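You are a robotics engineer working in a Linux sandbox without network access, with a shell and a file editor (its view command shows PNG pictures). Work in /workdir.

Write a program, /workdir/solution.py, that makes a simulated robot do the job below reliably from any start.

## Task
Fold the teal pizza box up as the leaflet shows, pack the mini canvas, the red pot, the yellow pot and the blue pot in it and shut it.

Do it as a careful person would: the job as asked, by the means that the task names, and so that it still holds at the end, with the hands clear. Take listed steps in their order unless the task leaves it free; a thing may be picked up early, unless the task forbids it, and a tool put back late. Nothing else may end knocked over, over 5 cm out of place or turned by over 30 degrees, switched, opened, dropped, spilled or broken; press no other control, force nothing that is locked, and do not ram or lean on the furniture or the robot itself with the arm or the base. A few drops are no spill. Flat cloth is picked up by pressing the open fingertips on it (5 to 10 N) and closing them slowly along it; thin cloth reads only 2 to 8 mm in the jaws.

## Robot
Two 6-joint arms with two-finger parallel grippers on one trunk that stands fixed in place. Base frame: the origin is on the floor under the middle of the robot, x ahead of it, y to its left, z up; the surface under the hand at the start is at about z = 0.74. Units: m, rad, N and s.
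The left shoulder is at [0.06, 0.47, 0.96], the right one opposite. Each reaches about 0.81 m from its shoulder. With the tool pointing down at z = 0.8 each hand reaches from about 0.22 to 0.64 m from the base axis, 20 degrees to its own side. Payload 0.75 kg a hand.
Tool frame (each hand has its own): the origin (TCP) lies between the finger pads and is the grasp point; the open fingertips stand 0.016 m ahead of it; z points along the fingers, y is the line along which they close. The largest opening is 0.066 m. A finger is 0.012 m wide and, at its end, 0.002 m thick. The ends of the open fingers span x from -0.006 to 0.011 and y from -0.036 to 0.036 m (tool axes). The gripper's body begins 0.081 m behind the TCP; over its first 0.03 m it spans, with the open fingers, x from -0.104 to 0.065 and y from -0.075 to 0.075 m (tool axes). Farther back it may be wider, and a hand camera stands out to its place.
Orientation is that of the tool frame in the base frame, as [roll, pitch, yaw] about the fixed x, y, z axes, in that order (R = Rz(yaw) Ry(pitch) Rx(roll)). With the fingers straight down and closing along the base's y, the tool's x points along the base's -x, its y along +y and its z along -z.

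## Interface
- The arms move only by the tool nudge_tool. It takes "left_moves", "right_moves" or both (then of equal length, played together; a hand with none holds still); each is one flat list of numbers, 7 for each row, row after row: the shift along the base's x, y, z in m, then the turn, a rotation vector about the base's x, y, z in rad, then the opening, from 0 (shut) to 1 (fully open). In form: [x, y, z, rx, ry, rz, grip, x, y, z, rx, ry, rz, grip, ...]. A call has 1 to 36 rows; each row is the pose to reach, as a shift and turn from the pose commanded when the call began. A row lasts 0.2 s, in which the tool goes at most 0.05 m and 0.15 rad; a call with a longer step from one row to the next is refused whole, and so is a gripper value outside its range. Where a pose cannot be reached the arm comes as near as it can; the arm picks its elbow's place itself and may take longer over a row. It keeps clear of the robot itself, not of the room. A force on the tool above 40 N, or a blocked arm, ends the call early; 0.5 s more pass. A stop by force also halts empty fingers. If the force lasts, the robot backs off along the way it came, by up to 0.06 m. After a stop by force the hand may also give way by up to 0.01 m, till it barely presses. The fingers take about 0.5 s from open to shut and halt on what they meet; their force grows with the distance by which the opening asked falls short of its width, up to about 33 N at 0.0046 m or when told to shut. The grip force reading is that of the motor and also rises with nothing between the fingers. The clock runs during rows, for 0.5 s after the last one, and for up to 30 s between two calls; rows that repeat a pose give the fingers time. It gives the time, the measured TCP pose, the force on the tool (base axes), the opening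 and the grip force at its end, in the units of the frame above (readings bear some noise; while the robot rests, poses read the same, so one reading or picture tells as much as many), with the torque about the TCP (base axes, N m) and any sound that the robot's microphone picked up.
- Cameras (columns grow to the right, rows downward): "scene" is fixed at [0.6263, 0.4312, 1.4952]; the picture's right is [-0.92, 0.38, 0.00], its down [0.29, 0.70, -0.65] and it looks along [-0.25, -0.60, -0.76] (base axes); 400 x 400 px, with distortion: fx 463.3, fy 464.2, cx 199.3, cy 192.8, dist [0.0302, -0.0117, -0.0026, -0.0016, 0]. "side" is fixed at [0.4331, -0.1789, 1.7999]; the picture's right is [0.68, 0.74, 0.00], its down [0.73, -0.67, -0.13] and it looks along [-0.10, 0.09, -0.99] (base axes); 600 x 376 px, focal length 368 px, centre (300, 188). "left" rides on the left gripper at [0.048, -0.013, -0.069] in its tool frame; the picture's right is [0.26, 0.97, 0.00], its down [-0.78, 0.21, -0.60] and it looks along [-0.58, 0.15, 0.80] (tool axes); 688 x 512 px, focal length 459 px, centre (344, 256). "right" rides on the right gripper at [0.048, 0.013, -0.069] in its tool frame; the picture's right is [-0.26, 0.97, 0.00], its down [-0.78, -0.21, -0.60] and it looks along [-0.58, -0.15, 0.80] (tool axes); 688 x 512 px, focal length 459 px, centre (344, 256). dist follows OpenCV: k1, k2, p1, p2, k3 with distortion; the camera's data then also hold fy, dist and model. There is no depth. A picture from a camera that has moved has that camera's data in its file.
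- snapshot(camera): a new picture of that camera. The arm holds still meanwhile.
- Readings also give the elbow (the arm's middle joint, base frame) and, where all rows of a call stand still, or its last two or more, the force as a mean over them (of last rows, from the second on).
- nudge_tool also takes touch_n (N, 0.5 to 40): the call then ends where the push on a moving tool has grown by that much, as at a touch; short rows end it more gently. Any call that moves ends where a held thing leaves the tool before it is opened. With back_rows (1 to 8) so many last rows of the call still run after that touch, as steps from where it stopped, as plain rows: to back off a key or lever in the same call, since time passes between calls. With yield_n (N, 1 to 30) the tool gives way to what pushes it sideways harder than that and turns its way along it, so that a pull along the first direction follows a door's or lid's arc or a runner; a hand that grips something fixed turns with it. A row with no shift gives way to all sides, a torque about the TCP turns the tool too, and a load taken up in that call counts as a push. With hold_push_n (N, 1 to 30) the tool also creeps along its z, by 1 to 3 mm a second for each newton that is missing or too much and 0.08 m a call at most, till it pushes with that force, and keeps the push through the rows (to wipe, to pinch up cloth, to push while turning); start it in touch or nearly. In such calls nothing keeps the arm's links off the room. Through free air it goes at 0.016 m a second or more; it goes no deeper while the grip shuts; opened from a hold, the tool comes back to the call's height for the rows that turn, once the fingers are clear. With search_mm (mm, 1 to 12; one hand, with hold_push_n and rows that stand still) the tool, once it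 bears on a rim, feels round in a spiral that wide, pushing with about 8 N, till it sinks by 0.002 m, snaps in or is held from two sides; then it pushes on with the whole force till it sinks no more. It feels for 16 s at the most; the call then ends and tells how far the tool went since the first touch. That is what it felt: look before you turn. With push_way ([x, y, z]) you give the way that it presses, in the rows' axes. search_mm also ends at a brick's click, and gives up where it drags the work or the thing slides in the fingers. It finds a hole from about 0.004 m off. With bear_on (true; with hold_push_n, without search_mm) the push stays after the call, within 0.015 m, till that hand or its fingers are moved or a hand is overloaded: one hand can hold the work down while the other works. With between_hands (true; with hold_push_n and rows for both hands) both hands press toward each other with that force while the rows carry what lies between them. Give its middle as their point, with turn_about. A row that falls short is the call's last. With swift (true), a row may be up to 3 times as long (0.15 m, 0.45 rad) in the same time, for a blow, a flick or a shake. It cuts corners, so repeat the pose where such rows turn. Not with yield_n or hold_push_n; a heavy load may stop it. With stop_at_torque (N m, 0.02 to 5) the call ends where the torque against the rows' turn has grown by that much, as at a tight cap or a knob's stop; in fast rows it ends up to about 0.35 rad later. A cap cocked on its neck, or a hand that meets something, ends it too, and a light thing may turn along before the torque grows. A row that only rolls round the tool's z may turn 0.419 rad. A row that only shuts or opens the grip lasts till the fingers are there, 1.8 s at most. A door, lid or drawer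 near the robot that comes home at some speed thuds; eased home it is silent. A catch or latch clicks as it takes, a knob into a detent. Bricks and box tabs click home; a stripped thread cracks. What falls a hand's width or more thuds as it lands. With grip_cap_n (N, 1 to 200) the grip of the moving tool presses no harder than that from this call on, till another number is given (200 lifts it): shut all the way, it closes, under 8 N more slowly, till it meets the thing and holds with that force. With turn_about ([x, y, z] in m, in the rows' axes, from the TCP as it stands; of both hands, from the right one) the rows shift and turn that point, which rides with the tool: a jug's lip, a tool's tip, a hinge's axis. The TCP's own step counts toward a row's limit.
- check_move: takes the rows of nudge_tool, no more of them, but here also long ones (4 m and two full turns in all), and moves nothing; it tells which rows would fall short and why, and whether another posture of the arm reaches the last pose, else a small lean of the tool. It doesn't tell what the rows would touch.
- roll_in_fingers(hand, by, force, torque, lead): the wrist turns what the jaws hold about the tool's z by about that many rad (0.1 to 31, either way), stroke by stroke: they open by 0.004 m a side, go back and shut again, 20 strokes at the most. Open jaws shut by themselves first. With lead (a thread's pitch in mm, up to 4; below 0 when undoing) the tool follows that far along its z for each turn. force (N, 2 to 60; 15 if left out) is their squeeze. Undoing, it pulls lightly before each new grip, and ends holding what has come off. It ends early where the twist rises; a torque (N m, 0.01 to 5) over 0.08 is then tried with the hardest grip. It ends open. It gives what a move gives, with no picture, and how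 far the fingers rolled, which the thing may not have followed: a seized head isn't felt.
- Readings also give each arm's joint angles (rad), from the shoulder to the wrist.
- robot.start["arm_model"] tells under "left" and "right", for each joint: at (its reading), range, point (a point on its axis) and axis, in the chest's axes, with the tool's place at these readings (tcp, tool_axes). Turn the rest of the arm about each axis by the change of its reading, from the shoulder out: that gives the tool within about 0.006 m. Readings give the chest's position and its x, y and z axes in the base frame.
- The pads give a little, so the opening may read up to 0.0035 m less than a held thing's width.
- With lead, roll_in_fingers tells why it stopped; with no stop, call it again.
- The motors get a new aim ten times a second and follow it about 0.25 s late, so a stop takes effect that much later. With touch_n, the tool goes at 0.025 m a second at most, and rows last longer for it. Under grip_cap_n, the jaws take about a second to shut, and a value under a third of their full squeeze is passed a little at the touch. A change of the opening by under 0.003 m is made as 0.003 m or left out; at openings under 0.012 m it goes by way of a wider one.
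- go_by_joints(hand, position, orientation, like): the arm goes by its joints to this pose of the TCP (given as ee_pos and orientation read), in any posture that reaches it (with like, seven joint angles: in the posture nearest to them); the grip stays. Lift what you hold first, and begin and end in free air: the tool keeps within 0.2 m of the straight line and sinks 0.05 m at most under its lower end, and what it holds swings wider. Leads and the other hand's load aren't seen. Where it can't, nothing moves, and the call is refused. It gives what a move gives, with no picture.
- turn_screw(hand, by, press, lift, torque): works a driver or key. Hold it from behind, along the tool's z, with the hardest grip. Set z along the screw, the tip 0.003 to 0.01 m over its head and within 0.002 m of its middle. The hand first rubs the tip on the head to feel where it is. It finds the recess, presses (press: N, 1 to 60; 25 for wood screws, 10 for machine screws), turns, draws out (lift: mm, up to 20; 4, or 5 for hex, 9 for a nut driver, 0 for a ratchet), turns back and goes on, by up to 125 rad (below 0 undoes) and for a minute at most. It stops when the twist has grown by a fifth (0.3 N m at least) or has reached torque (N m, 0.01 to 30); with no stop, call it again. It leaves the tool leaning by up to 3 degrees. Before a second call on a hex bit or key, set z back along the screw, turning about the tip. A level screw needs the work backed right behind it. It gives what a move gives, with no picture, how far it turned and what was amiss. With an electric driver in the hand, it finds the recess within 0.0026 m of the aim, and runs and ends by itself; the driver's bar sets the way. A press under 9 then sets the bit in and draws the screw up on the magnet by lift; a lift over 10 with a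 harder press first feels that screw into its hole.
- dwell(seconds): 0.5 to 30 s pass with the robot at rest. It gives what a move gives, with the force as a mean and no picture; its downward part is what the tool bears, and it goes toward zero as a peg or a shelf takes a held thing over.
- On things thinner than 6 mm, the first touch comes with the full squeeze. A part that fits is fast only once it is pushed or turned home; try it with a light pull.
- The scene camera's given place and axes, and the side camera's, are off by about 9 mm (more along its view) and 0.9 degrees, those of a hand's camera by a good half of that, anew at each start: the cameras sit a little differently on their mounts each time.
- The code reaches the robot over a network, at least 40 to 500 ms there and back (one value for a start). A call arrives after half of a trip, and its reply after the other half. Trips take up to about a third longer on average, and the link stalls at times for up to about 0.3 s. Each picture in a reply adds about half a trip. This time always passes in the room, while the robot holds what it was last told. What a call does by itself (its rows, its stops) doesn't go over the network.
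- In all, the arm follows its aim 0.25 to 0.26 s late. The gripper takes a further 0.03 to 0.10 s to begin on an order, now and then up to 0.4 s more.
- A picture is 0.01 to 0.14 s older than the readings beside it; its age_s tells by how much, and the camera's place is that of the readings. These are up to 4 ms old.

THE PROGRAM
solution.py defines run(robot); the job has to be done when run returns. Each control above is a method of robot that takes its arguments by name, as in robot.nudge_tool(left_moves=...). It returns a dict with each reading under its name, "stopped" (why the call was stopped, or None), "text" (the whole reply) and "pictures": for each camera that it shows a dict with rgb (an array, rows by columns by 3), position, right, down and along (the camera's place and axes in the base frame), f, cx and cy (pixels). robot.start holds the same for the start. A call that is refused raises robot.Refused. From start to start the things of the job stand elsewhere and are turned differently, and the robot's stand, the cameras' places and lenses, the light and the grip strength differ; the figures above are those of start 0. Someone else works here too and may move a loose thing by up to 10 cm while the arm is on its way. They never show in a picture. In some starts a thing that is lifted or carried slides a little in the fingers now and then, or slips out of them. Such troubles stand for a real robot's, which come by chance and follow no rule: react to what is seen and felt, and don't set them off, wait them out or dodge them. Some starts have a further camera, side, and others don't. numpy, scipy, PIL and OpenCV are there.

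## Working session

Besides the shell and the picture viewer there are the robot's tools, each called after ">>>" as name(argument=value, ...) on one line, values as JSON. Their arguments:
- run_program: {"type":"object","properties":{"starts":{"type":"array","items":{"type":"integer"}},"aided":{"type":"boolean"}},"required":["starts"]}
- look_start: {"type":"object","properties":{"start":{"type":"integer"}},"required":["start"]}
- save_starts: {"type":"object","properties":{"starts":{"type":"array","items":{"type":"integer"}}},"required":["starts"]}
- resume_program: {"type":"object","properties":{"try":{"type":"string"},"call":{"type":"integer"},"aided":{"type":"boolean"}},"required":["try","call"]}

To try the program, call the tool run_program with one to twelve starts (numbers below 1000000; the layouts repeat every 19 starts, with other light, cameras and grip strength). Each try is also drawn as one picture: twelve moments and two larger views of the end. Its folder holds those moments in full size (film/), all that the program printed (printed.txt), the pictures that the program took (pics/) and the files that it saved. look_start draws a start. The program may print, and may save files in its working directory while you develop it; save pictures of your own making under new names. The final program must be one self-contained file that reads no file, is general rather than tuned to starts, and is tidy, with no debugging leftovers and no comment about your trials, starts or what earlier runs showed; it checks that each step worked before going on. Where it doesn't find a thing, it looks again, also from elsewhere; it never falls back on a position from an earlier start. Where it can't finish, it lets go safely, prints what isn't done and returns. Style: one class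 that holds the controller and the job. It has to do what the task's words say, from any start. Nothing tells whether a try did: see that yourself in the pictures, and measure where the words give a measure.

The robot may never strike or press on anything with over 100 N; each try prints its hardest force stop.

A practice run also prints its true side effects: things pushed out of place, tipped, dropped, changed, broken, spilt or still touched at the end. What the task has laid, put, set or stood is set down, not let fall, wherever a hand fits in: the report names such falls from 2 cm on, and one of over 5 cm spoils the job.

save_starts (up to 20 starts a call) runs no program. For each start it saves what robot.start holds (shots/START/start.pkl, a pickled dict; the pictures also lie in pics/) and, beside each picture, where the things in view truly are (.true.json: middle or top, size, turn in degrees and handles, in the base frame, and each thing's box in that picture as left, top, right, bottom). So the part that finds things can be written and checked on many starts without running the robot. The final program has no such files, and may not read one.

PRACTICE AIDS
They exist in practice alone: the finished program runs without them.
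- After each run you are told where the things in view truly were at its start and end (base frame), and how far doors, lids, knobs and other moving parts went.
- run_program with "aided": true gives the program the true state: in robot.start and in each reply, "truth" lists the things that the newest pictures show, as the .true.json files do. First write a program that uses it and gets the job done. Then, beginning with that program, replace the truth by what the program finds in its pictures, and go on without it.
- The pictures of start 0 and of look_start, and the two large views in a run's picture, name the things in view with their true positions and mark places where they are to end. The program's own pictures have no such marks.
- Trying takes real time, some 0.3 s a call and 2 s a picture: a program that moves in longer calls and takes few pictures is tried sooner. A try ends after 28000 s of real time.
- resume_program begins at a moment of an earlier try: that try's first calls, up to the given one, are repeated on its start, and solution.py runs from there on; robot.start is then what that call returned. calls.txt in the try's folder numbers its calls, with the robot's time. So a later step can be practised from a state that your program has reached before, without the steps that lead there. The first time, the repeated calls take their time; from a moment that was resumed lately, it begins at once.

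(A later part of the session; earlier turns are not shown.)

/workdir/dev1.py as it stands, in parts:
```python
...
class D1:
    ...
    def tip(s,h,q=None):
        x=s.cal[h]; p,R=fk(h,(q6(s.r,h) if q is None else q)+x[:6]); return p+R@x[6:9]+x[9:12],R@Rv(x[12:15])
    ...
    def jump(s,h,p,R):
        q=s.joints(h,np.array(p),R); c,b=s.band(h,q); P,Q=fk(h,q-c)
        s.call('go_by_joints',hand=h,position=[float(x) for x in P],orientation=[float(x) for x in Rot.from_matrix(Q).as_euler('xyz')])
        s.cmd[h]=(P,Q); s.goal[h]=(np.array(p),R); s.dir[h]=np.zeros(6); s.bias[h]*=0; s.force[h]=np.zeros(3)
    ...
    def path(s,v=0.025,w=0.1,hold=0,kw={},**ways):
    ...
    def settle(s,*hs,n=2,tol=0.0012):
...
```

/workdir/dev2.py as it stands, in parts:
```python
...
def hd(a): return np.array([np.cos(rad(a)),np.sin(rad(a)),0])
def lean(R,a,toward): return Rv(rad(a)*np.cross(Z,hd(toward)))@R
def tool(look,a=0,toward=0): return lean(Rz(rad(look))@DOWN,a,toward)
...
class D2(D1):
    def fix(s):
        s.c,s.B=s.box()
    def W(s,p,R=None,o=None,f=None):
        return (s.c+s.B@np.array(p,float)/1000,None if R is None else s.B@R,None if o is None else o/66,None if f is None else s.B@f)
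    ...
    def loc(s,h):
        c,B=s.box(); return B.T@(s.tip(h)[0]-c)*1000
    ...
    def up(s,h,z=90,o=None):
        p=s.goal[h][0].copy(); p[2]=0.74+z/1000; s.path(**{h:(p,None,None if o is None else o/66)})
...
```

```bash
cd /workdir; ls; cat dev0.py dev1.py dev2.py
```

```text
__pycache__
cal17.py
dev0.py
dev1.py
dev2.py
err.py
fing.py
flatfit.py
fric.py
mos.py
pics
runs
shots
solution.py
start0
sv.py
top.py
ut.py
v
import numpy as np, pickle
from scipy.spatial.transform import Rotation as Rot
SG={'left':-1,'right':1}
L1,A1,L2,L3=0.3058,0.1956,0.3001,0.1998
def Rz(a): c,s=np.cos(a),np.sin(a); return np.array([[c,-s,0],[s,c,0],[0,0,1.]])
def Ry(a): c,s=np.cos(a),np.sin(a); return np.array([[c,0,s],[0,1,0],[-s,0,c]])
def Rx(a): c,s=np.cos(a),np.sin(a); return np.array([[1,0,0],[0,c,-s],[0,s,c]])
def rv(R): return Rot.from_matrix(R).as_rotvec()
def Rv(v): return Rot.from_rotvec(v).as_matrix()
def sh(h): return np.array([0.06,-0.47*SG[h],0.96])
def fk(h,q):
    s=SG[h]; B=Rz(s*q[0]); F=B@Ry(q[1]+q[2]); R=F@Rz(s*q[3])@Ry(q[4])@Rz(s*q[5])
    return sh(h)+L1*(B@Ry(q[1]+A1))[:,2]+L2*F[:,2]+L3*R[:,2],R
LO=np.array([-3.054,-1.815,0.035,-3.054,-1.83,-3.054]);HI=np.array([3.054,1.2217,3.106,3.054,2.199,3.054])
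def ik(h,p,R):
    s=SG[h]; w=p-L3*R[:,2]-sh(h); a=np.arctan2(w[1],w[0]); r=np.hypot(w[0],w[1]); d=np.hypot(r,w[2])
    c=(d*d-L1*L1-L2*L2)/(2*L1*L2)
    if c>1: return None
    e=np.arccos(c); u=np.arctan2(r,w[2])-np.arctan2(L2*np.sin(e),L1+L2*np.cos(e))
    M=(Rz(a)@Ry(u+e)).T@R
    q=np.array([s*a,u-A1,e+A1,s*np.arctan2(M[1,2],M[0,2]),np.arccos(M[2,2]),s*np.arctan2(M[2,1],-M[2,0])])
    return q
def ok(h,p,R,m=0.1):
    q=ik(h,p,R); return q is not None and (q>LO+m).all() and (q<HI-m).all() and q[2]>0.45 and q[4]>0.25
def q6(r,h): return np.delete(np.array(r[h+'_joint angles']),2)
def pose(r,h): return np.array(r[h+'_ee_pos']),Rot.from_euler('xyz',r[h+'_orientation']).as_matrix()
DOWN=np.diag([-1.,1,-1])
def ori(yaw,tilt=0,tdir=0):
    "camera looks toward heading yaw; fingers point tilt from the vertical toward heading tdir"
    return Rv(tilt*np.array([np.sin(tdir),-np.cos(tdir),0]))@Rz(yaw)@DOWN
class Dev:
    def __init__(s,robot):
        s.robot=robot; s.r=robot.start; s.log=[]
        s.cmd={h:list(pose(s.r,h))+[min(1,s.r[h+'_opening']/0.0659)] for h in SG}
    def go(s,h,p=None,R=None,g=None,v=0.03,w=0.12,hold=0,**kw):
        p0,R0,g0=s.cmd[h]; p=p0 if p is None else np.array(p,float); R=R0 if R is None else R; g=g0 if g is None else g
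        d=p-p0; r=rv(R@R0.T); n=int(max(np.linalg.norm(d)/v,np.linalg.norm(r)/w))+1
        assert n+hold<=36
        rows=[]
        for i in list(range(1,n+1))+[n]*hold: rows+=list(d*i/n)+list(r*i/n)+[g]
        s.r=s.robot.nudge_tool(**{h+'_moves':[float(x) for x in rows]},**kw)
        s.cmd[h]=[p,R,g]; s.log.append(('go',h,p,R,g,s.r))
        if s.r['stopped'] or 'out of reach' in s.r['text']: print('!!',s.r['stopped'],[l for l in s.r['text'].split('\n') if 'reach' in l])
        return s.r
    def snap(s,c):
        r=s.robot.snapshot(camera=c); s.log.append(('snap',c,r)); return r
    def dump(s): pickle.dump((s.robot.start,s.log),open('log.pkl','wb'))
def jac(h,q):
    s=SG[h]; B=Rz(s*q[0]); F=B@Ry(q[1]+q[2]); G=F@Rz(s*q[3]); R=G@Ry(q[4])@Rz(s*q[5])
    e=L1*(B@Ry(q[1]+A1))[:,2]; w=e+L2*F[:,2]; t=w+L3*R[:,2]
    ax=[s*B[:,2],B[:,1],B[:,1],s*F[:,2],G[:,1],s*R[:,2]]; o=[0*e,0*e,e,w,w,w]
    return np.array([np.r_[np.cross(a,t-b),a] for a,b in zip(ax,o)]).T
def grav(h,q):
    s=SG[h]; B=Rz(s*q[0]); F=B@Ry(q[1]+q[2]); G=F@Rz(s*q[3]); R=G@Ry(q[4])@Rz(s*q[5])
    e=L1*(B@Ry(q[1]+A1))[:,2]; w=e+L2*F[:,2]; t=w+0.08*R[:,2]
    T=lambda ax,o,ms: sum(m*np.cross(p-o,[0,0,-9.8])@ax for m,p in ms)
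    ms=[(0.8,e*.7),(0.7,(e+w)/2),(0.8,t)]
    return np.array([0,T(B[:,1],0,ms),T(B[:,1],e,ms[1:]),T(s*F[:,2],w,ms[2:]),T(G[:,1],w,ms[2:]),0])
from dev0 import *
import ut,time
def hom(p,R): T=np.eye(4); T[:3,:3]=R; T[:3,3]=p; return T
KP=np.array([43,265,227,10,37,10.])
class D1:
    def __init__(s,robot,state=None):
        s.robot=robot; s.r=robot.start; s.log=[]; s.cal=pickle.load(open('/workdir/v/c17.pkl','rb'))
        s.cmd={};s.goal={};s.dir={};s.grip={h:1.0 for h in SG}; s.bias={h:np.zeros(6) for h in SG}; s.tr={}; s.n=0
        s.states={}; s.force={h:np.zeros(3) for h in SG}
        if state:
            import glob; s.__dict__.update(pickle.load(open(glob.glob(f'/workdir/runs/{state[0]:03d}*/states.pkl')[0],'rb'))[state[1]]); s.n=state[1]
        s.upd(s.r)
    def keep(s,name):
        pickle.dump({k:getattr(s,k) for k in('cmd','goal','dir','grip','bias','tr','force')},open(name+'.pkl','wb')); print('KEEP',name,'calls',s.n)
    def upd(s,r):
        if 'left_ee_pos' in r: s.r=r
        for t in r.get('truth',[]): s.tr[t['name'].replace('teal pizza box ','')]=t
        s.seen=[t['name'].replace('teal pizza box ','') for t in r.get('truth',[])]
    def store(s):
        import copy; s.states[s.n]=copy.deepcopy({k:getattr(s,k) for k in('cmd','goal','dir','grip','bias','tr','force')}); pickle.dump(s.states,open('states.pkl','wb'))
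    def call(s,f,**kw):
        r=getattr(s.robot,f)(**kw); s.n+=1; s.upd(r)
        if r.get('stopped') or 'out of reach' in r['text'] or 'sound' in r['text'] or 'heard' in r['text']: print('!!',r['stopped'],[l for l in r['text'].split('\n') if 'reach' in l or 'sound' in l or 'heard' in l])
        return r
    def tip(s,h,q=None):
        x=s.cal[h]; p,R=fk(h,(q6(s.r,h) if q is None else q)+x[:6]); return p+R@x[6:9]+x[9:12],R@Rv(x[12:15])
    def joints(s,h,p,R):
        x=s.cal[h]; R=R@Rv(-x[12:15]); q=ik(h,p-R@x[6:9]-x[9:12],R)
        assert q is not None,('unreachable',h,p)
        q=q-x[:6]; assert (q>LO).all() and (q<HI).all(),('limit',h,p,q)
        return q
    def band(s,h,q):
        g=grav(h,q)
        return np.array([0,3.9+2.3*g[1],2.9*g[2],14*g[3],17*g[4]+.5,0])/1000,np.array([5,3.5+1.1*abs(g[1]),7.5,2.5,2.3,4.6])/1000
    def jump(s,h,p,R):
        q=s.joints(h,np.array(p),R); c,b=s.band(h,q); P,Q=fk(h,q-c)
        s.call('go_by_joints',hand=h,position=[float(x) for x in P],orientation=[float(x) for x in Rot.from_matrix(Q).as_euler('xyz')])
        s.cmd[h]=(P,Q); s.goal[h]=(np.array(p),R); s.dir[h]=np.zeros(6); s.bias[h]*=0; s.force[h]=np.zeros(3)
    def send(s,cm,**kw):
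        import re
        n=max(len(v) for v in cm.values()); k=0; again=0
        cm={h:v+[v[-1]]*(n-len(v)) for h,v in cm.items()}
        while k<n:
            a={}
            for h,v in cm.items():
                v=v[k:k+36]; P,Q=s.cmd[h]
                m=int(max(np.linalg.norm(v[0][0]-P)/0.045,np.linalg.norm(rv(v[0][1]@Q.T))/0.14))
                assert m==0,('step',h,v[0][0]-P)
                a[h+'_moves']=[float(x) for p,R,g in v for x in(*(p-P),*rv(R@Q.T),g)]
                s.cmd[h]=v[-1][:2]; s.grip[h]=v[-1][2]
            r=s.call('nudge_tool',**a,**kw)
            if r['stopped']:
                for h in cm: s.cmd[h]=pose(r,h)
                if 'held thing' in r['stopped'] and again<8: again+=1; k+=int(re.search(r'row (\d+)',r['stopped']).group(1))-1; continue
                return
            k+=36
    def push(s,h,q,F): return jac(h,q)[:3].T@F/KP
    def path(s,v=0.025,w=0.1,hold=0,kw={},**ways):
        "ways: hand -> list of (p,R,grip,force); equal lengths are played together"
        ways={h:(x if isinstance(x,list) else [x]) for h,x in ways.items()}; cm={h:[] for h in ways}
        for k in range(len(next(iter(ways.values())))):
            seg={}
            for h,x in ways.items():
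                p,R,g,F=(list(x[k])+[None]*3)[:4]; p0,R0=s.goal[h]; g0=cm[h][-1][2] if cm[h] else s.grip[h]
                seg[h]=(p0,R0,g0,p0 if p is None else np.array(p,float),R0 if R is None else R,g0 if g is None else g,s.force[h],np.zeros(3) if F is None else np.array(F,float))
            n=max(int(max(np.linalg.norm(a[3]-a[0])/v,np.linalg.norm(rv(a[4]@a[1].T))/w,abs(a[5]-a[2])/.35,np.linalg.norm(a[7]-a[6])/3)-1e-6)+1 for a in seg.values())
            for h,(p0,R0,g0,p,R,g,F0,F) in seg.items():
                q0=s.joints(h,p0,R0); r=rv(R@R0.T)
                for i in range(1,n+1):
                    q=s.joints(h,p0+(p-p0)*i/n,Rv(r*i/n)@R0); d=np.clip(s.dir[h]+(q-q0)/0.001,-1,1)
                    s.bias[h]=s.bias[h]*np.exp(-abs(q-q0)/0.05)*(d*s.dir[h]>0); s.dir[h]=d; q0=q
                    c,b=s.band(h,q); cm[h].append((*fk(h,q-c+b*d+s.bias[h]+s.push(h,q,F0+(F-F0)*i/n)),g0+(g-g0)*i/n))
                s.goal[h]=(p,R); s.force[h]=F
        s.send({h:x+[x[-1]]*hold for h,x in cm.items()},**kw)
    def settle(s,*hs,n=2,tol=0.0012):
        for k in range(n):
            cm={}
            for h in hs:
                if np.linalg.norm(s.tip(h)[0]-s.goal[h][0])<tol: continue
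                q=s.joints(h,*s.goal[h]); e=q-q6(s.r,h); m=abs(e)>0.0015; same=e*s.dir[h]>0.9*abs(e)
                s.bias[h]=np.where(m,np.where(same,s.bias[h]+e,0),s.bias[h]); s.dir[h]=np.where(m,np.sign(e),s.dir[h])
                c,b=s.band(h,q); cm[h]=[(*fk(h,q-c+b*s.dir[h]+s.bias[h]+s.push(h,q,s.force[h])),s.grip[h])]
            if cm: s.send(cm)
    def box(s):
        t=s.tr['teal pizza box']; return np.array(t['centre'][:2]+[0.74]),Rz(np.radians(t['yaw']))
    def show(s,tag,*hs,parts=()):
        c,B=s.box(); t=s.tr['teal pizza box']; s.store()
        o=f"{s.n:3d} {tag:10s}"
        for h in hs:
            p=s.tip(h)[0]; o+=f" {h[0]} tip{(B.T@(p-c)*1000).round(1)} err{(B.T@(p-s.goal[h][0])*1000).round(1)} o{s.r[h+'_opening']*1000:.0f}"
        print(o,'|',t['centre'],t['yaw'],t['tilt'],{k:(s.tr[k]['now'] if k in s.seen else None) for k in parts})
    def snap(s,c):
        r=s.call('snapshot',camera=c); s.store(); s.log.append((c,dict(s.r,pictures=r['pictures'],truth=r.get('truth')),{h:s.tip(h) for h in SG})); return r
    def dump(s): pickle.dump(s.log,open('log.pkl','wb'))
from dev1 import *
rad=np.radians; Z=np.array([0,0,1.])
def hd(a): return np.array([np.cos(rad(a)),np.sin(rad(a)),0])
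def lean(R,a,toward): return Rv(rad(a)*np.cross(Z,hd(toward)))@R
def tool(look,a=0,toward=0): return lean(Rz(rad(look))@DOWN,a,toward)
SHORT={'right side':'Rs','left side':'Ls','right front ear':'Rfe','left front ear':'Lfe','right back ear':'Rbe','left back ear':'Lbe','front wall':'fw','wall top':'top','inner wall':'iw','back wall':'bw','lid':'lid','right lid wing':'Rw','left lid wing':'Lw','lid flap':'flap'}
class D2(D1):
    def fix(s):
        s.c,s.B=s.box()
    def W(s,p,R=None,o=None,f=None):
        return (s.c+s.B@np.array(p,float)/1000,None if R is None else s.B@R,None if o is None else o/66,None if f is None else s.B@f)
    def F(s,p,R,u,o,g=None,f=None):
        "the fingertip lying toward u at p"
        return s.W(np.array(p)-np.sign(R[:,1]@u)*R[:,1]*o/2,R,o if g is None else g,f)
    def loc(s,h):
        c,B=s.box(); return B.T@(s.tip(h)[0]-c)*1000
    def ang(s,k): return s.tr[k]['now']
    def sh(s,tag,*hs,parts=None):
        s.store(); t=s.tr['teal pizza box']; o=f'{s.n} {tag}'
        for h in hs: o+=f" {h[0]}{s.loc(h).round().astype(int)} e{(s.B.T@(s.tip(h)[0]-s.goal[h][0])*1000).round().astype(int)} o{s.r[h+'_opening']*1000:.0f}/{s.r[h+'_finger_force']:.0f}"
        print(o,f"| {t['centre'][0]*1000:.0f},{t['centre'][1]*1000:.0f},{t['centre'][2]*1000:.0f} {t['yaw']:.0f} t{t['tilt']}",' '.join(f"{v}={s.ang(k):.0f}" for k,v in SHORT.items() if k in s.seen and (abs(s.ang(k))>2 if parts is None else v in parts.split())))
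    def hold(s,h,x,y,R,push=20,high=70):
        z=4.5+4.8*abs(R[2,0])
        s.jump(h,*s.W((x,y,high),R)[:2]); s.path(**{h:s.W((x,y,12),R,66)}); s.settle(h,n=1)
        s.path(**{h:[s.W((x,y,z),R,66,-2*Z),s.W((x,y,z-1),R,66,-push*Z)]},v=0.006); s.sh('hold',h); print(s.r[h+'_wrist_force'],s.r[h+'_torque'])
    def lift(s,h,out,hinge,L,along,look,tilt=0,top=45,roll=-8,N=7,k=0.13,steps=3):
        u=hd(out); t=np.cross(Z,u); R=lean(lean(Rz(rad(look))@DOWN,tilt,out+90),roll,out+180)
        P=lambda a,z,f=None: s.F(u*a+t*along+Z*z,R,u,66,None,f)
        z=1.5+4.8*abs(R[2,0]); e=hinge+L
        s.jump(h,*P(e+10,70)[:2]); s.path(**{h:P(e+10,z+5)}); s.settle(h,n=1)
        s.path(**{h:[P(e+8,z-1,-3*Z),P(e+2,z-1,-3*Z-3*u),P(e-1,z-1,-3*Z-N*u)]},v=0.004); s.sh('edge',h)
        p,Q=s.tip(h); f=s.B.T@(p-s.c+np.sign(Q[:,1]@s.B@u)*Q[:,1]*0.033)*1000; e=f@u; z=f[2]; print('   edge',e-hinge-L,z)
        def A(th,N=N):
            c,n=np.cos(rad(th)),np.sin(rad(th)); T=k*rad(min(th,0.43*th+5.7))/L*1000
            return P(e-L+L*c,z+L*n,-N*(u*c+Z*n)+T*(Z*c-u*n))
        for i in range(steps):
            s.path(**{h:[A(x) for x in np.linspace(top*i/steps,top*(i+1)/steps,4)[1:]]},v=0.008); s.sh(f'lift{top*(i+1)/steps:.0f}',h)
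        r=0.57*(top-10)
        s.path(**{h:[A((top+r)/2,4),A(r,1),P(e-L+L*np.cos(rad(r))+9,z+L*np.sin(rad(r)))]}); s.sh('off',h)
    def up(s,h,z=90,o=None):
        p=s.goal[h][0].copy(); p[2]=0.74+z/1000; s.path(**{h:(p,None,None if o is None else o/66)})
    def pinch(s,h,out,hinge,L,along,look,tilt=0,top=42,span=None,inset=8,jump=True):
        u=hd(out); t=np.cross(Z,u); R0=lean(Rz(rad(look))@DOWN,tilt,out+90)
        P=lambda a,z,r,o,g=None: s.F(u*a+t*along+Z*z,lean(R0,r,out+180),-u,o,g)
        a=hinge-inset; o=min(66,L+inset+6); w=L+inset
        if jump: s.jump(h,*P(a,70,-2.2,o)[:2])
        s.path(**{h:P(a,12,-2.2,o)}); s.settle(h)
        s.path(**{h:P(a,-10,-2.2,o)},v=0.006); s.sh('press',h)
        s.path(**{h:P(a+2,-10,-2.2,w,w-7)},kw=dict(grip_cap_n=12),hold=6); s.sh('cap',h)
        s.path(**{h:[P(a+2,-10,r,w,w-7 if r<10 else w-14) for r in np.linspace(2,top,9)]},w=0.06); s.sh('roll',h)
        s.path(**{h:[P(a+2,-10,r,w,w-14) for r in np.linspace(top,top*.5,4)[1:]]},w=0.06)
        s.path(**{h:P(a+2,2,top*.5,w,w-14)}); s.path(**{h:P(a,8,top*.5,66)},kw=dict(grip_cap_n=200)); s.sh('open',h)
    def over(s,h,out,hinge,L,along,look,t0,t1,tilt=0,roll=0,steps=6):
        u=hd(out); t=np.cross(Z,u); R=lean(lean(Rz(rad(look))@DOWN,tilt,out+90),roll,out+180)
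        P=lambda a,z: s.F(u*a+t*along+Z*z,R,u,66)
        d=min(L*np.sin(rad(t0))-4,14)
        def A(th):
            c,n=np.cos(rad(th)),np.sin(rad(th))
            if th<=90: return P(hinge+L*c+1.4*n,1.4+L*n-d)
            return P(hinge+(L-d)*c+1.4*n,1.4+(L-d)*n-1.4*c)
        e=hinge+L*np.cos(rad(t0))
        s.path(**{h:[P(e+9,L*np.sin(rad(t0))+6),P(e+9,1.4+L*np.sin(rad(t0))-d)]}); s.sh('pre',h)
        off=np.zeros(3); prev=t0
        for th in np.linspace(t0,t1,steps+1)[1:]:
            s.path(**{h:[(A(x)[0]+off,A(x)[1]) for x in np.linspace(prev,th,3)[1:]]},v=0.012); prev=th
            off+=0.8*(A(th)[0]-s.tip(h)[0]); off*=min(1,0.03/np.linalg.norm(off)); s.sh(f'th{th:.0f}',h)
        rest=0.57*(t1-10)
        s.path(**{h:[(A(x)[0]+off*(x-rest)/(t1-rest),) for x in np.linspace(t1,rest,5)[1:]]+[(A(rest)[0]+s.B@u*0.012,)]},v=0.015)
        s.up(h); s.sh('rest',h)
```

```bash
cd /workdir; cat solution.py; cat ut.py sv.py; ls runs; ls start0/pics
```

```text
import sys; sys.path.insert(0,'/workdir')
from dev2 import *
def run(robot):
    d=D2(robot); d.fix()
    d.hold('left',0,-40,tool(90,30,-90))
    for out,sg,k in ((0,1,'right side'),(180,-1,'left side')):
        for N in (6,9):
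            d.fix(); d.lift('right',out,86.5,51.3,55*sg,-90,25*sg,N=N)
            if d.ang(k)>10: break
        else: continue
        d.fix(); d.over('right',out,86.5,51.3,55*sg,-90,d.ang(k),130,25*sg,-8)
    d.snap('scene')
import pickle,json,glob,cv2,numpy as np
from scipy.spatial.transform import Rotation as Rot
np.set_printoptions(precision=4,suppress=True,linewidth=170)
def start(s): return pickle.load(open(f'/workdir/shots/{s}/start.pkl','rb'))
def truth(s):
    T={}
    for f in glob.glob(f'/workdir/shots/{s}/pics/*.true.json'):
        for t in json.load(open(f))['things']: T[t['name']]=t
    return T
def boxpose(T):
    "x,y,yaw fitted to the part centres"
    if isinstance(T,list): T={t['name']:t for t in T}
    L={'left side':(-86.5,0),'right side':(86.5,0),'inner wall':(0,-149.4),'right front ear':(112.6,-88.3),'left front ear':(-112.6,-88.3),'left back ear':(-112.6,88.3),'right back ear':(112.6,88.3),'wall top':(0,-142.5),'front wall':(0,-91.5),'back wall':(0,91.5),'lid':(0,142.8),'lid flap':(0,315.9)}
    A=[(0,0)];B=[T['teal pizza box']['centre'][:2]]
    for k,v in L.items():
        if 'teal pizza box '+k in T: A.append(v);B.append(T['teal pizza box '+k]['pivot'][:2])
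    A=np.array(A)/1000;B=np.array(B); a=A-A.mean(0);b=B-B.mean(0)
    th=np.arctan2((a[:,0]*b[:,1]-a[:,1]*b[:,0]).sum(),(a*b).sum())
    R=np.array([[np.cos(th),-np.sin(th)],[np.sin(th),np.cos(th)]])
    return np.r_[B.mean(0)-R@A.mean(0),th]
def proj(p,X):
    d=X-p['position']; z=d@p['along']; x=d@p['right']/z; y=d@p['down']/z
    if 'dist' in p:
        k1,k2,p1,p2,k3=p['dist']; r=x*x+y*y; g=1+k1*r+k2*r*r+k3*r**3
        x,y=x*g+2*p1*x*y+p2*(r+2*x*x),y*g+p1*(r+2*y*y)+2*p2*x*y
    return np.stack([p['f']*x+p['cx'],p.get('fy',p['f'])*y+p['cy']],-1)
def rect(p,bp,sc=2,ext=(-170,170,-230,390),z=0.743):
    xs=np.arange(ext[0],ext[1],1/sc)/1000; ys=np.arange(ext[3],ext[2],-1/sc)/1000
    x,y=np.meshgrid(xs,ys); c,s=np.cos(bp[2]),np.sin(bp[2])
    X=np.stack([bp[0]+c*x-s*y,bp[1]+s*x+c*y,x*0+z],-1)
    u=proj(p,X).astype(np.float32)
    return cv2.remap(p['rgb'],u[...,0],u[...,1],cv2.INTER_CUBIC)
def save(n,im): cv2.imwrite('/workdir/v/'+n+'.png',np.ascontiguousarray(im[...,::-1]) if im.ndim==3 else im)
def tile(ims,n):
    h=max(i.shape[0] for i in ims);w=max(i.shape[1] for i in ims)
    ims=[np.pad(i,((0,h-i.shape[0]),(0,w-i.shape[1]),(0,0))) for i in ims]
    while len(ims)%n: ims.append(ims[0]*0)
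    return np.vstack([np.hstack(ims[i:i+n]) for i in range(0,len(ims),n)])
import sys,glob,os
from ut import *
r=sorted(glob.glob('/workdir/runs/*'))[-1] if len(sys.argv)<2 or sys.argv[1]=='-' else glob.glob('/workdir/runs/'+sys.argv[1]+'*')[0]
F=[f for f in sorted(glob.glob(r+'/pics/*.png')) if not os.path.basename(f).startswith('000')]
if len(sys.argv)>2: F=eval('F['+sys.argv[2]+']')
n=3 if len(F)<=6 else 4 if len(F)<=16 else 5; w=1500//n
I=[]
for f in F:
    im=cv2.imread(f)[...,::-1]; im=(255*(im/255)**0.7).astype(np.uint8)
    k=min(w/im.shape[1],w*.75/im.shape[0]); im=cv2.resize(im,None,fx=k,fy=k,interpolation=cv2.INTER_AREA)
    cv2.putText(im,os.path.basename(f)[:-4],(3,14),0,0.5,(255,255,0),1); I.append(im)
save('a',tile(I,n)); print(r)
002_start1
003_start17
004_start17
004_start6
005_start17
006_start17
007_start17
008_start17
009_start17
010_start17
011_start17
012_start17
013_start17
014_start17
015_start17
016_start17
017_start17
018_start17
019_start17
020_start17
021_start17
000_left.json
000_left.png
000_right.json
000_right.png
000_scene.json
000_scene.png
000_side.json
000_side.png
```

View /workdir/start0/pics/000_scene.png

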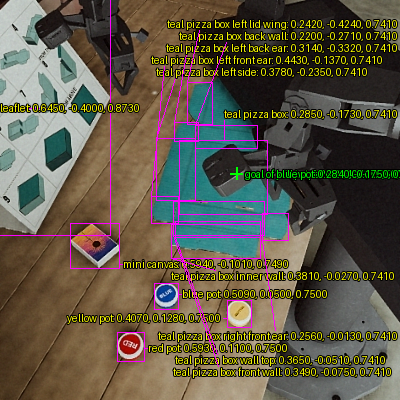

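```bash
cd /workdir; ls v; python3 -c "
import json
for t in json.load(open('shots/17/pics/000_scene.true.json'))['things']: print(json.dumps(t)[:700])
"; cat flatfit.py cal17.py
```

```text
a.png
b.png
c17.pkl
cal17.pkl
{"name": "teal pizza box", "centre": [0.408, -0.032, 0.741], "size": [0.173, 0.183, 0.003], "yaw": 177.0, "tilt": 0, "foot_top_z": [0.74, 0.743], "box": [131, 174, 227, 242]}
{"name": "mini canvas", "centre": [0.551, 0.341, 0.749], "size": [0.052, 0.076, 0.018], "yaw": -136.0, "tilt": 0, "foot_top_z": [0.74, 0.758], "box": [161, 106, 191, 124]}
{"name": "teal pizza box inside", "top": [0.408, -0.034, 0.743], "size": [0.146, 0.146], "yaw": 177.0}
{"name": "red pot", "centre": [0.433, 0.311, 0.75], "size": [0.041, 0.041, 0.02], "yaw": -96.0, "tilt": 0, "foot_top_z": [0.74, 0.76], "box": [134, 119, 149, 133]}
{"name": "yellow pot", "centre": [0.379, 0.222, 0.75], "size": [0.041, 0.041, 0.02], "yaw": -60.0, "tilt": 0, "foot_top_z": [0.74, 0.76], "box": [125, 140, 140, 153]}
{"name": "blue pot", "centre": [0.285, 0.218, 0.75], "size": [0.041, 0.041, 0.02], "yaw": -122.0, "tilt": 0, "foot_top_z": [0.74, 0.76], "box": [90, 147, 107, 161]}
{"name": "teal pizza box right side", "centre": [0.296, -0.026, 0.741], "moves": "turns", "axis": [0.06, 1.0, 0.0], "pivot": [0.322, -0.027, 0.741], "now": 0.0, "shut_open": [90.0, 0.0], "box": [111, 189, 151, 247]}
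{"name": "teal pizza box right back ear", "centre": [0.289, -0.142, 0.741], "handles": [[0.292, -0.165, 0.741]], "moves": "turns", "axis": [-1.0, 0.06, 0.0], "pivot": [0.29, -0.114, 0.741], "now": 0.0, "shut_open": [90.0, 0.0], "box": [129, 241, 157, 266]}
{"name": "teal pizza box right front ear", "centre": [0.303, 0.091, 0.741], "handles": [[0.308, 0.114, 0.741]], "moves": "turns", "axis": [1.0, -0.06, 0.0], "pivot": [0.3, 0.062, 0.741], "now": -0.0, "shut_open": [90.0, 0.0], "box": [108, 175, 130, 194]}
{"name": "teal pizza box back wall", "centre": [0.401, -0.15, 0.741], "moves": "turns", "axis": [-1.0, 0.06, 0.0], "pivot": [0.402, -0.124, 0.741], "now": -0.0, "shut_open": [90.0, 0.0], "box": [152, 223, 236, 260]}
{"name": "teal pizza box front wall", "centre": [0.415, 0.085, 0.741], "moves": "turns", "axis": [1.0, -0.06, 0.0], "pivot": [0.413, 0.059, 0.741], "now": -0.0, "shut_open": [90.0, 0.0], "box": [126, 162, 198, 189]}
{"name": "teal pizza box wall top", "centre": [0.416, 0.113, 0.741], "moves": "turns", "axis": [1.0, -0.06, 0.0], "pivot": [0.416, 0.11, 0.741], "now": -0.0, "shut_open": [90.0, 0.0], "box": [127, 162, 191, 175]}
{"name": "teal pizza box inner wall", "centre": [0.418, 0.142, 0.741], "handles": [[0.419, 0.159, 0.741]], "moves": "turns", "axis": [1.0, -0.06, 0.0], "pivot": [0.417, 0.117, 0.741], "now": 0.0, "shut_open": [90.0, 0.0], "box": [123, 151, 189, 174]}
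{"name": "teal pizza box right lid wing", "centre": [0.292, -0.259, 0.741], "handles": [[0.277, -0.27, 0.741]], "moves": "turns", "axis": [0.06, 1.0, 0.0], "pivot": [0.313, -0.257, 0.741], "now": 0.0, "shut_open": [90.0, 0.0], "box": [147, 261, 188, 329]}
{"name": "teal pizza box left side", "centre": [0.52, -0.039, 0.741], "moves": "turns", "axis": [-0.06, -1.0, 0.0], "pivot": [0.494, -0.038, 0.741], "now": 0.0, "shut_open": [90.0, 0.0], "box": [199, 172, 247, 222]}
{"name": "teal pizza box lid", "centre": [0.394, -0.261, 0.741], "moves": "turns", "axis": [-1.0, 0.06, 0.0], "pivot": [0.4, -0.175, 0.741], "now": 0.0, "shut_open": [90.0, 0.0], "box": [160, 239, 272, 332]}
from ut import *
from dev0 import Rv,rv,Rz
HALF=[(0,-199.5),(31,-199.5),(31,-202),(65,-202),(65,-199.5),(81,-199.5),(83,-149.4),(85,-142.5)]
SIL=[[(0,-199),(29,-199)],[(33,-201.7),(61,-201.7)],[(66,-199),(81,-199),(83.4,-151)],[(90,-148),(126,-148),(136,-127.5),(136,-90)],[(137.8,-88),(137.8,88)],[(136,90),(136,127.5),(126,148),(92,148)],[(100,158.5),(108,168),(125,198.5),(125,293),(84,311.3)],[(77,318),(65.5,358),(0,358)]]
LIN=[[(86.5,-86),(86.5,86)],[(0,-93),(84,-93)],[(0,90),(84,90)],[(0,141.3),(80,141.3)],[(0,314.4),(76,314.4)],[(82,150),(82,308)],[(92,86.8),(136,86.8)],[(92,-89.8),(136,-89.8)]]
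DARK=[[(32,-84.4),(63,-84.4)],[(88.6,-94),(88.6,-140)],[(88,94),(88,140)]]
def samples():
    P=[];D=[];K=[]
    for k,L in enumerate((SIL,LIN,DARK)):
        for pl in L:
            for a,b in zip(pl,pl[1:]):
                a,b=np.array(a,float),np.array(b,float); n=max(1,int(np.linalg.norm(b-a)/4)); d=(b-a)/np.linalg.norm(b-a)
                for t in (np.arange(n)+.5)/n:
                    p=a+(b-a)*t; o=np.array([d[1],-d[0]])
                    P+=[p,p*[-1,1]];D+=[o,o*[-1,1]];K+=[k,k]
    return np.array(P)/1000,np.array(D),np.array(K)
P,N,K=samples()
def feats(rgb):
    f=cv2.GaussianBlur(rgb.astype(np.float32),(0,0),0.8)
    T=(f[...,1]-f[...,0])/(f[...,1]+f[...,0]+8)
    return T,np.log(f[...,1]+6)
def adj(p,x):
    R=Rv(x[3:]); q=dict(p); q['position']=p['position']+x[:3]
    for k in('right','down','along'): q[k]=R@p[k]
    return q
def fit(p,bp,mask,x0=None,z=0.7428):
    T,G=feats(p['rgb']); H,W=T.shape
    X=np.c_[P,np.zeros(len(P))]@Rz(bp[2]).T+[bp[0],bp[1],z]; X2=X+np.c_[N,np.zeros(len(P))]@Rz(bp[2]).T*1e-3
    Gb=cv2.GaussianBlur(G,(0,0),1.5)
    def run(x,rad):
        for r in rad:
            q=adj(p,x); u=proj(q,X); n=proj(q,X2)-u
            t=proj(q,X+np.cross([0,0,1],X2-X))-u; t/=np.linalg.norm(t,axis=1,keepdims=True); sc=(n*t[:,::-1]*[1,-1]).sum(1); n=t[:,::-1]*[1,-1]*np.sign(sc)[:,None]; sc=abs(sc)
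            ok=((X-q['position'])@q['along']>0.03)&(u[:,0]>4)&(u[:,0]<W-5)&(u[:,1]>4)&(u[:,1]<H-5)
            ok[ok]&=~mask[u[ok,1].astype(int),u[ok,0].astype(int)]
            i=np.flatnonzero(ok)
            if len(i)<10: return x,0,0
            s=np.arange(-r,r+1.)
            def smp(I,off):
                w=(u[i,None]+n[i,None]*(s[None,:]+off[:,None])[...,None]).astype(np.float32)
                return cv2.remap(I,w[...,0].copy(),w[...,1].copy(),cv2.INTER_LINEAR,borderMode=cv2.BORDER_REPLICATE)
            o=np.ones(len(i)); wd=np.maximum(sc[i]*3.5,3)
            S=np.where((K[i]==0)[:,None],(smp(T,-1.5*o)-smp(T,1.5*o))*(smp(T,3*o)<-0.03)/0.3,
              np.where((K[i]==1)[:,None],(np.minimum(smp(Gb,wd),smp(Gb,-wd))-smp(Gb,0*o))*(smp(T,0*o)>0.1)/0.06,
                 (np.minimum(smp(T,wd*1.3),smp(T,-wd*1.3))-(smp(T,0*o)+smp(T,wd*.4)+smp(T,-wd*.4))/3)/0.25))
            S=S*(smp(mask.astype(np.float32),0*o)==0)
            j=S.argmax(1); w=np.clip(S.max(1),0,1)**2; d=s[j]
            J=np.stack([((proj(adj(p,x+e*1e-5),X[i])-u[i])*n[i]).sum(1)/1e-5 for e in np.eye(6)],1)
            pr=np.diag(1/np.array([.02]*3+[.1]*3)**2); dx=np.zeros(6)
            for c in (r,r/2,r/4,max(r/6,1)):
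                ww=w/(1+((d-J@dx)/c)**2)**2/max(1,r/5)**2; A=J.T@(J*ww[:,None])+pr
                dx=np.linalg.solve(A,J.T@(ww*d)-pr@x)
            x=x+dx
        return x,(w*(abs(d)<2.5)).sum()-0.3*len(i),np.sqrt(np.diag(np.linalg.inv(A)))
    rng=np.random.default_rng(0); best=None
    for k in range(12 if x0 is None else 1):
        x=(np.r_[rng.normal(size=3)*.005,rng.normal(size=3)*.04]*(k>0)) if x0 is None else x0
        o=run(x,[40,40,25,25,15,10,6,4,4])
        if best is None or o[1]>best[1]: best=o
    return best,proj(adj(p,best[0]),X)
from flatfit import *
from dev0 import *
from scipy.optimize import least_squares
out=pickle.load(open('v/cal17.pkl','rb'))
TIPC={'left':([-6.9,1.1,4.85],[-7.2,-2,-6.4]),'right':([2.6,-1,7.35],[-2.5,7.6,7.0])}
res_={}
for h in SG:
    O=[o for o in out if o[0]==h]
    cp=np.array([.048,.0126*SG[h],-.07])+np.array(TIPC[h][0])/1000
    s=SG[h]; M=Rv(np.array(TIPC[h][1])/1000)@np.array([[-.2556*s,.9668,0],[-.7757,-.205*s,-.5968],[-.5768,-.1527*s,.8024]]).T
    def res(x):
        r=[]
        for _,rd,c,s_,sd,m in O:
            t=adj(rd['pictures'][h],c); R=np.c_[t['right'],t['down'],t['along']]@M.T
            tip=t['position']+R@([.0038,0,.0125]-cp)
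            P2,R2=fk(h,q6(rd,h)+x[:6])
            r.append(np.r_[(tip-P2-R2@x[6:9]-x[9:12])*1000,np.degrees(rv(R@(R2@Rv(x[12:15])).T))*2])
        return np.r_[np.ravel(r),x*10]
    o=least_squares(res,np.zeros(15),loss='soft_l1'); print(h,o.x*1000,o.fun[:-15].reshape(-1,6).std(0)); res_[h]=o.x
pickle.dump(res_,open('v/c17.pkl','wb'))
```

```bash
cd /workdir; cat > solution.py <<'E'
import sys; sys.path.insert(0,'/workdir')
from dev2 import *
def sweep(d,h,out,hinge,L,along,look):
    u=hd(out); t=np.cross(Z,u); R0=tool(look); a=hinge+L+5-66
    P=lambda z,r,f=None: d.W(u*(a+33)+t*along+Z*z,lean(R0,r,out+180),66,f)
    d.jump(h,*P(70,2)[:2]); d.path(**{h:P(10,2)}); d.settle(h,n=1)
    T0=np.array(d.r[h+'_torque'])
    d.path(**{h:[P(4,2,-2*Z),P(3,2,-20*Z)]},v=0.006)
    print(h,out,look,'T0',T0)
    for r in [2,0,-1,-2,-3,-4,-5,-6,-8,-6,-5,-4,-3,-2,-1,0,2]:
        d.path(**{h:P(3,r,-20*Z)}); p,R=d.tip(h); y=d.B.T@R[:,1]; y*=np.sign(y@u)
        F=d.B.T@d.r[h+'_wrist_force']; T=d.B.T@d.r[h+'_torque']
        print(f'{r:3d} roll {np.degrees(np.arcsin(y[2])):5.1f} u {d.loc(h)@u-a-33:5.1f} z {d.loc(h)[2]:4.1f} Fu {F@u:5.1f} Fz {F[2]:5.1f} T {T@t:5.2f}')
    d.up(h)
def run(robot):
    d=D2(robot); d.fix()
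    d.jump('left',np.array([.35,.3,.95]),tool(0))
    sweep(d,'right',0,86.5,51.3,30,-90); d.fix()
    sweep(d,'right',180,86.5,51.3,-50,-90); d.fix()
    d.jump('right',np.array([.35,-.35,.95]),tool(0))
    sweep(d,'left',-90,149.4,49.6,0,180)
E
```

```text
(no output)
```

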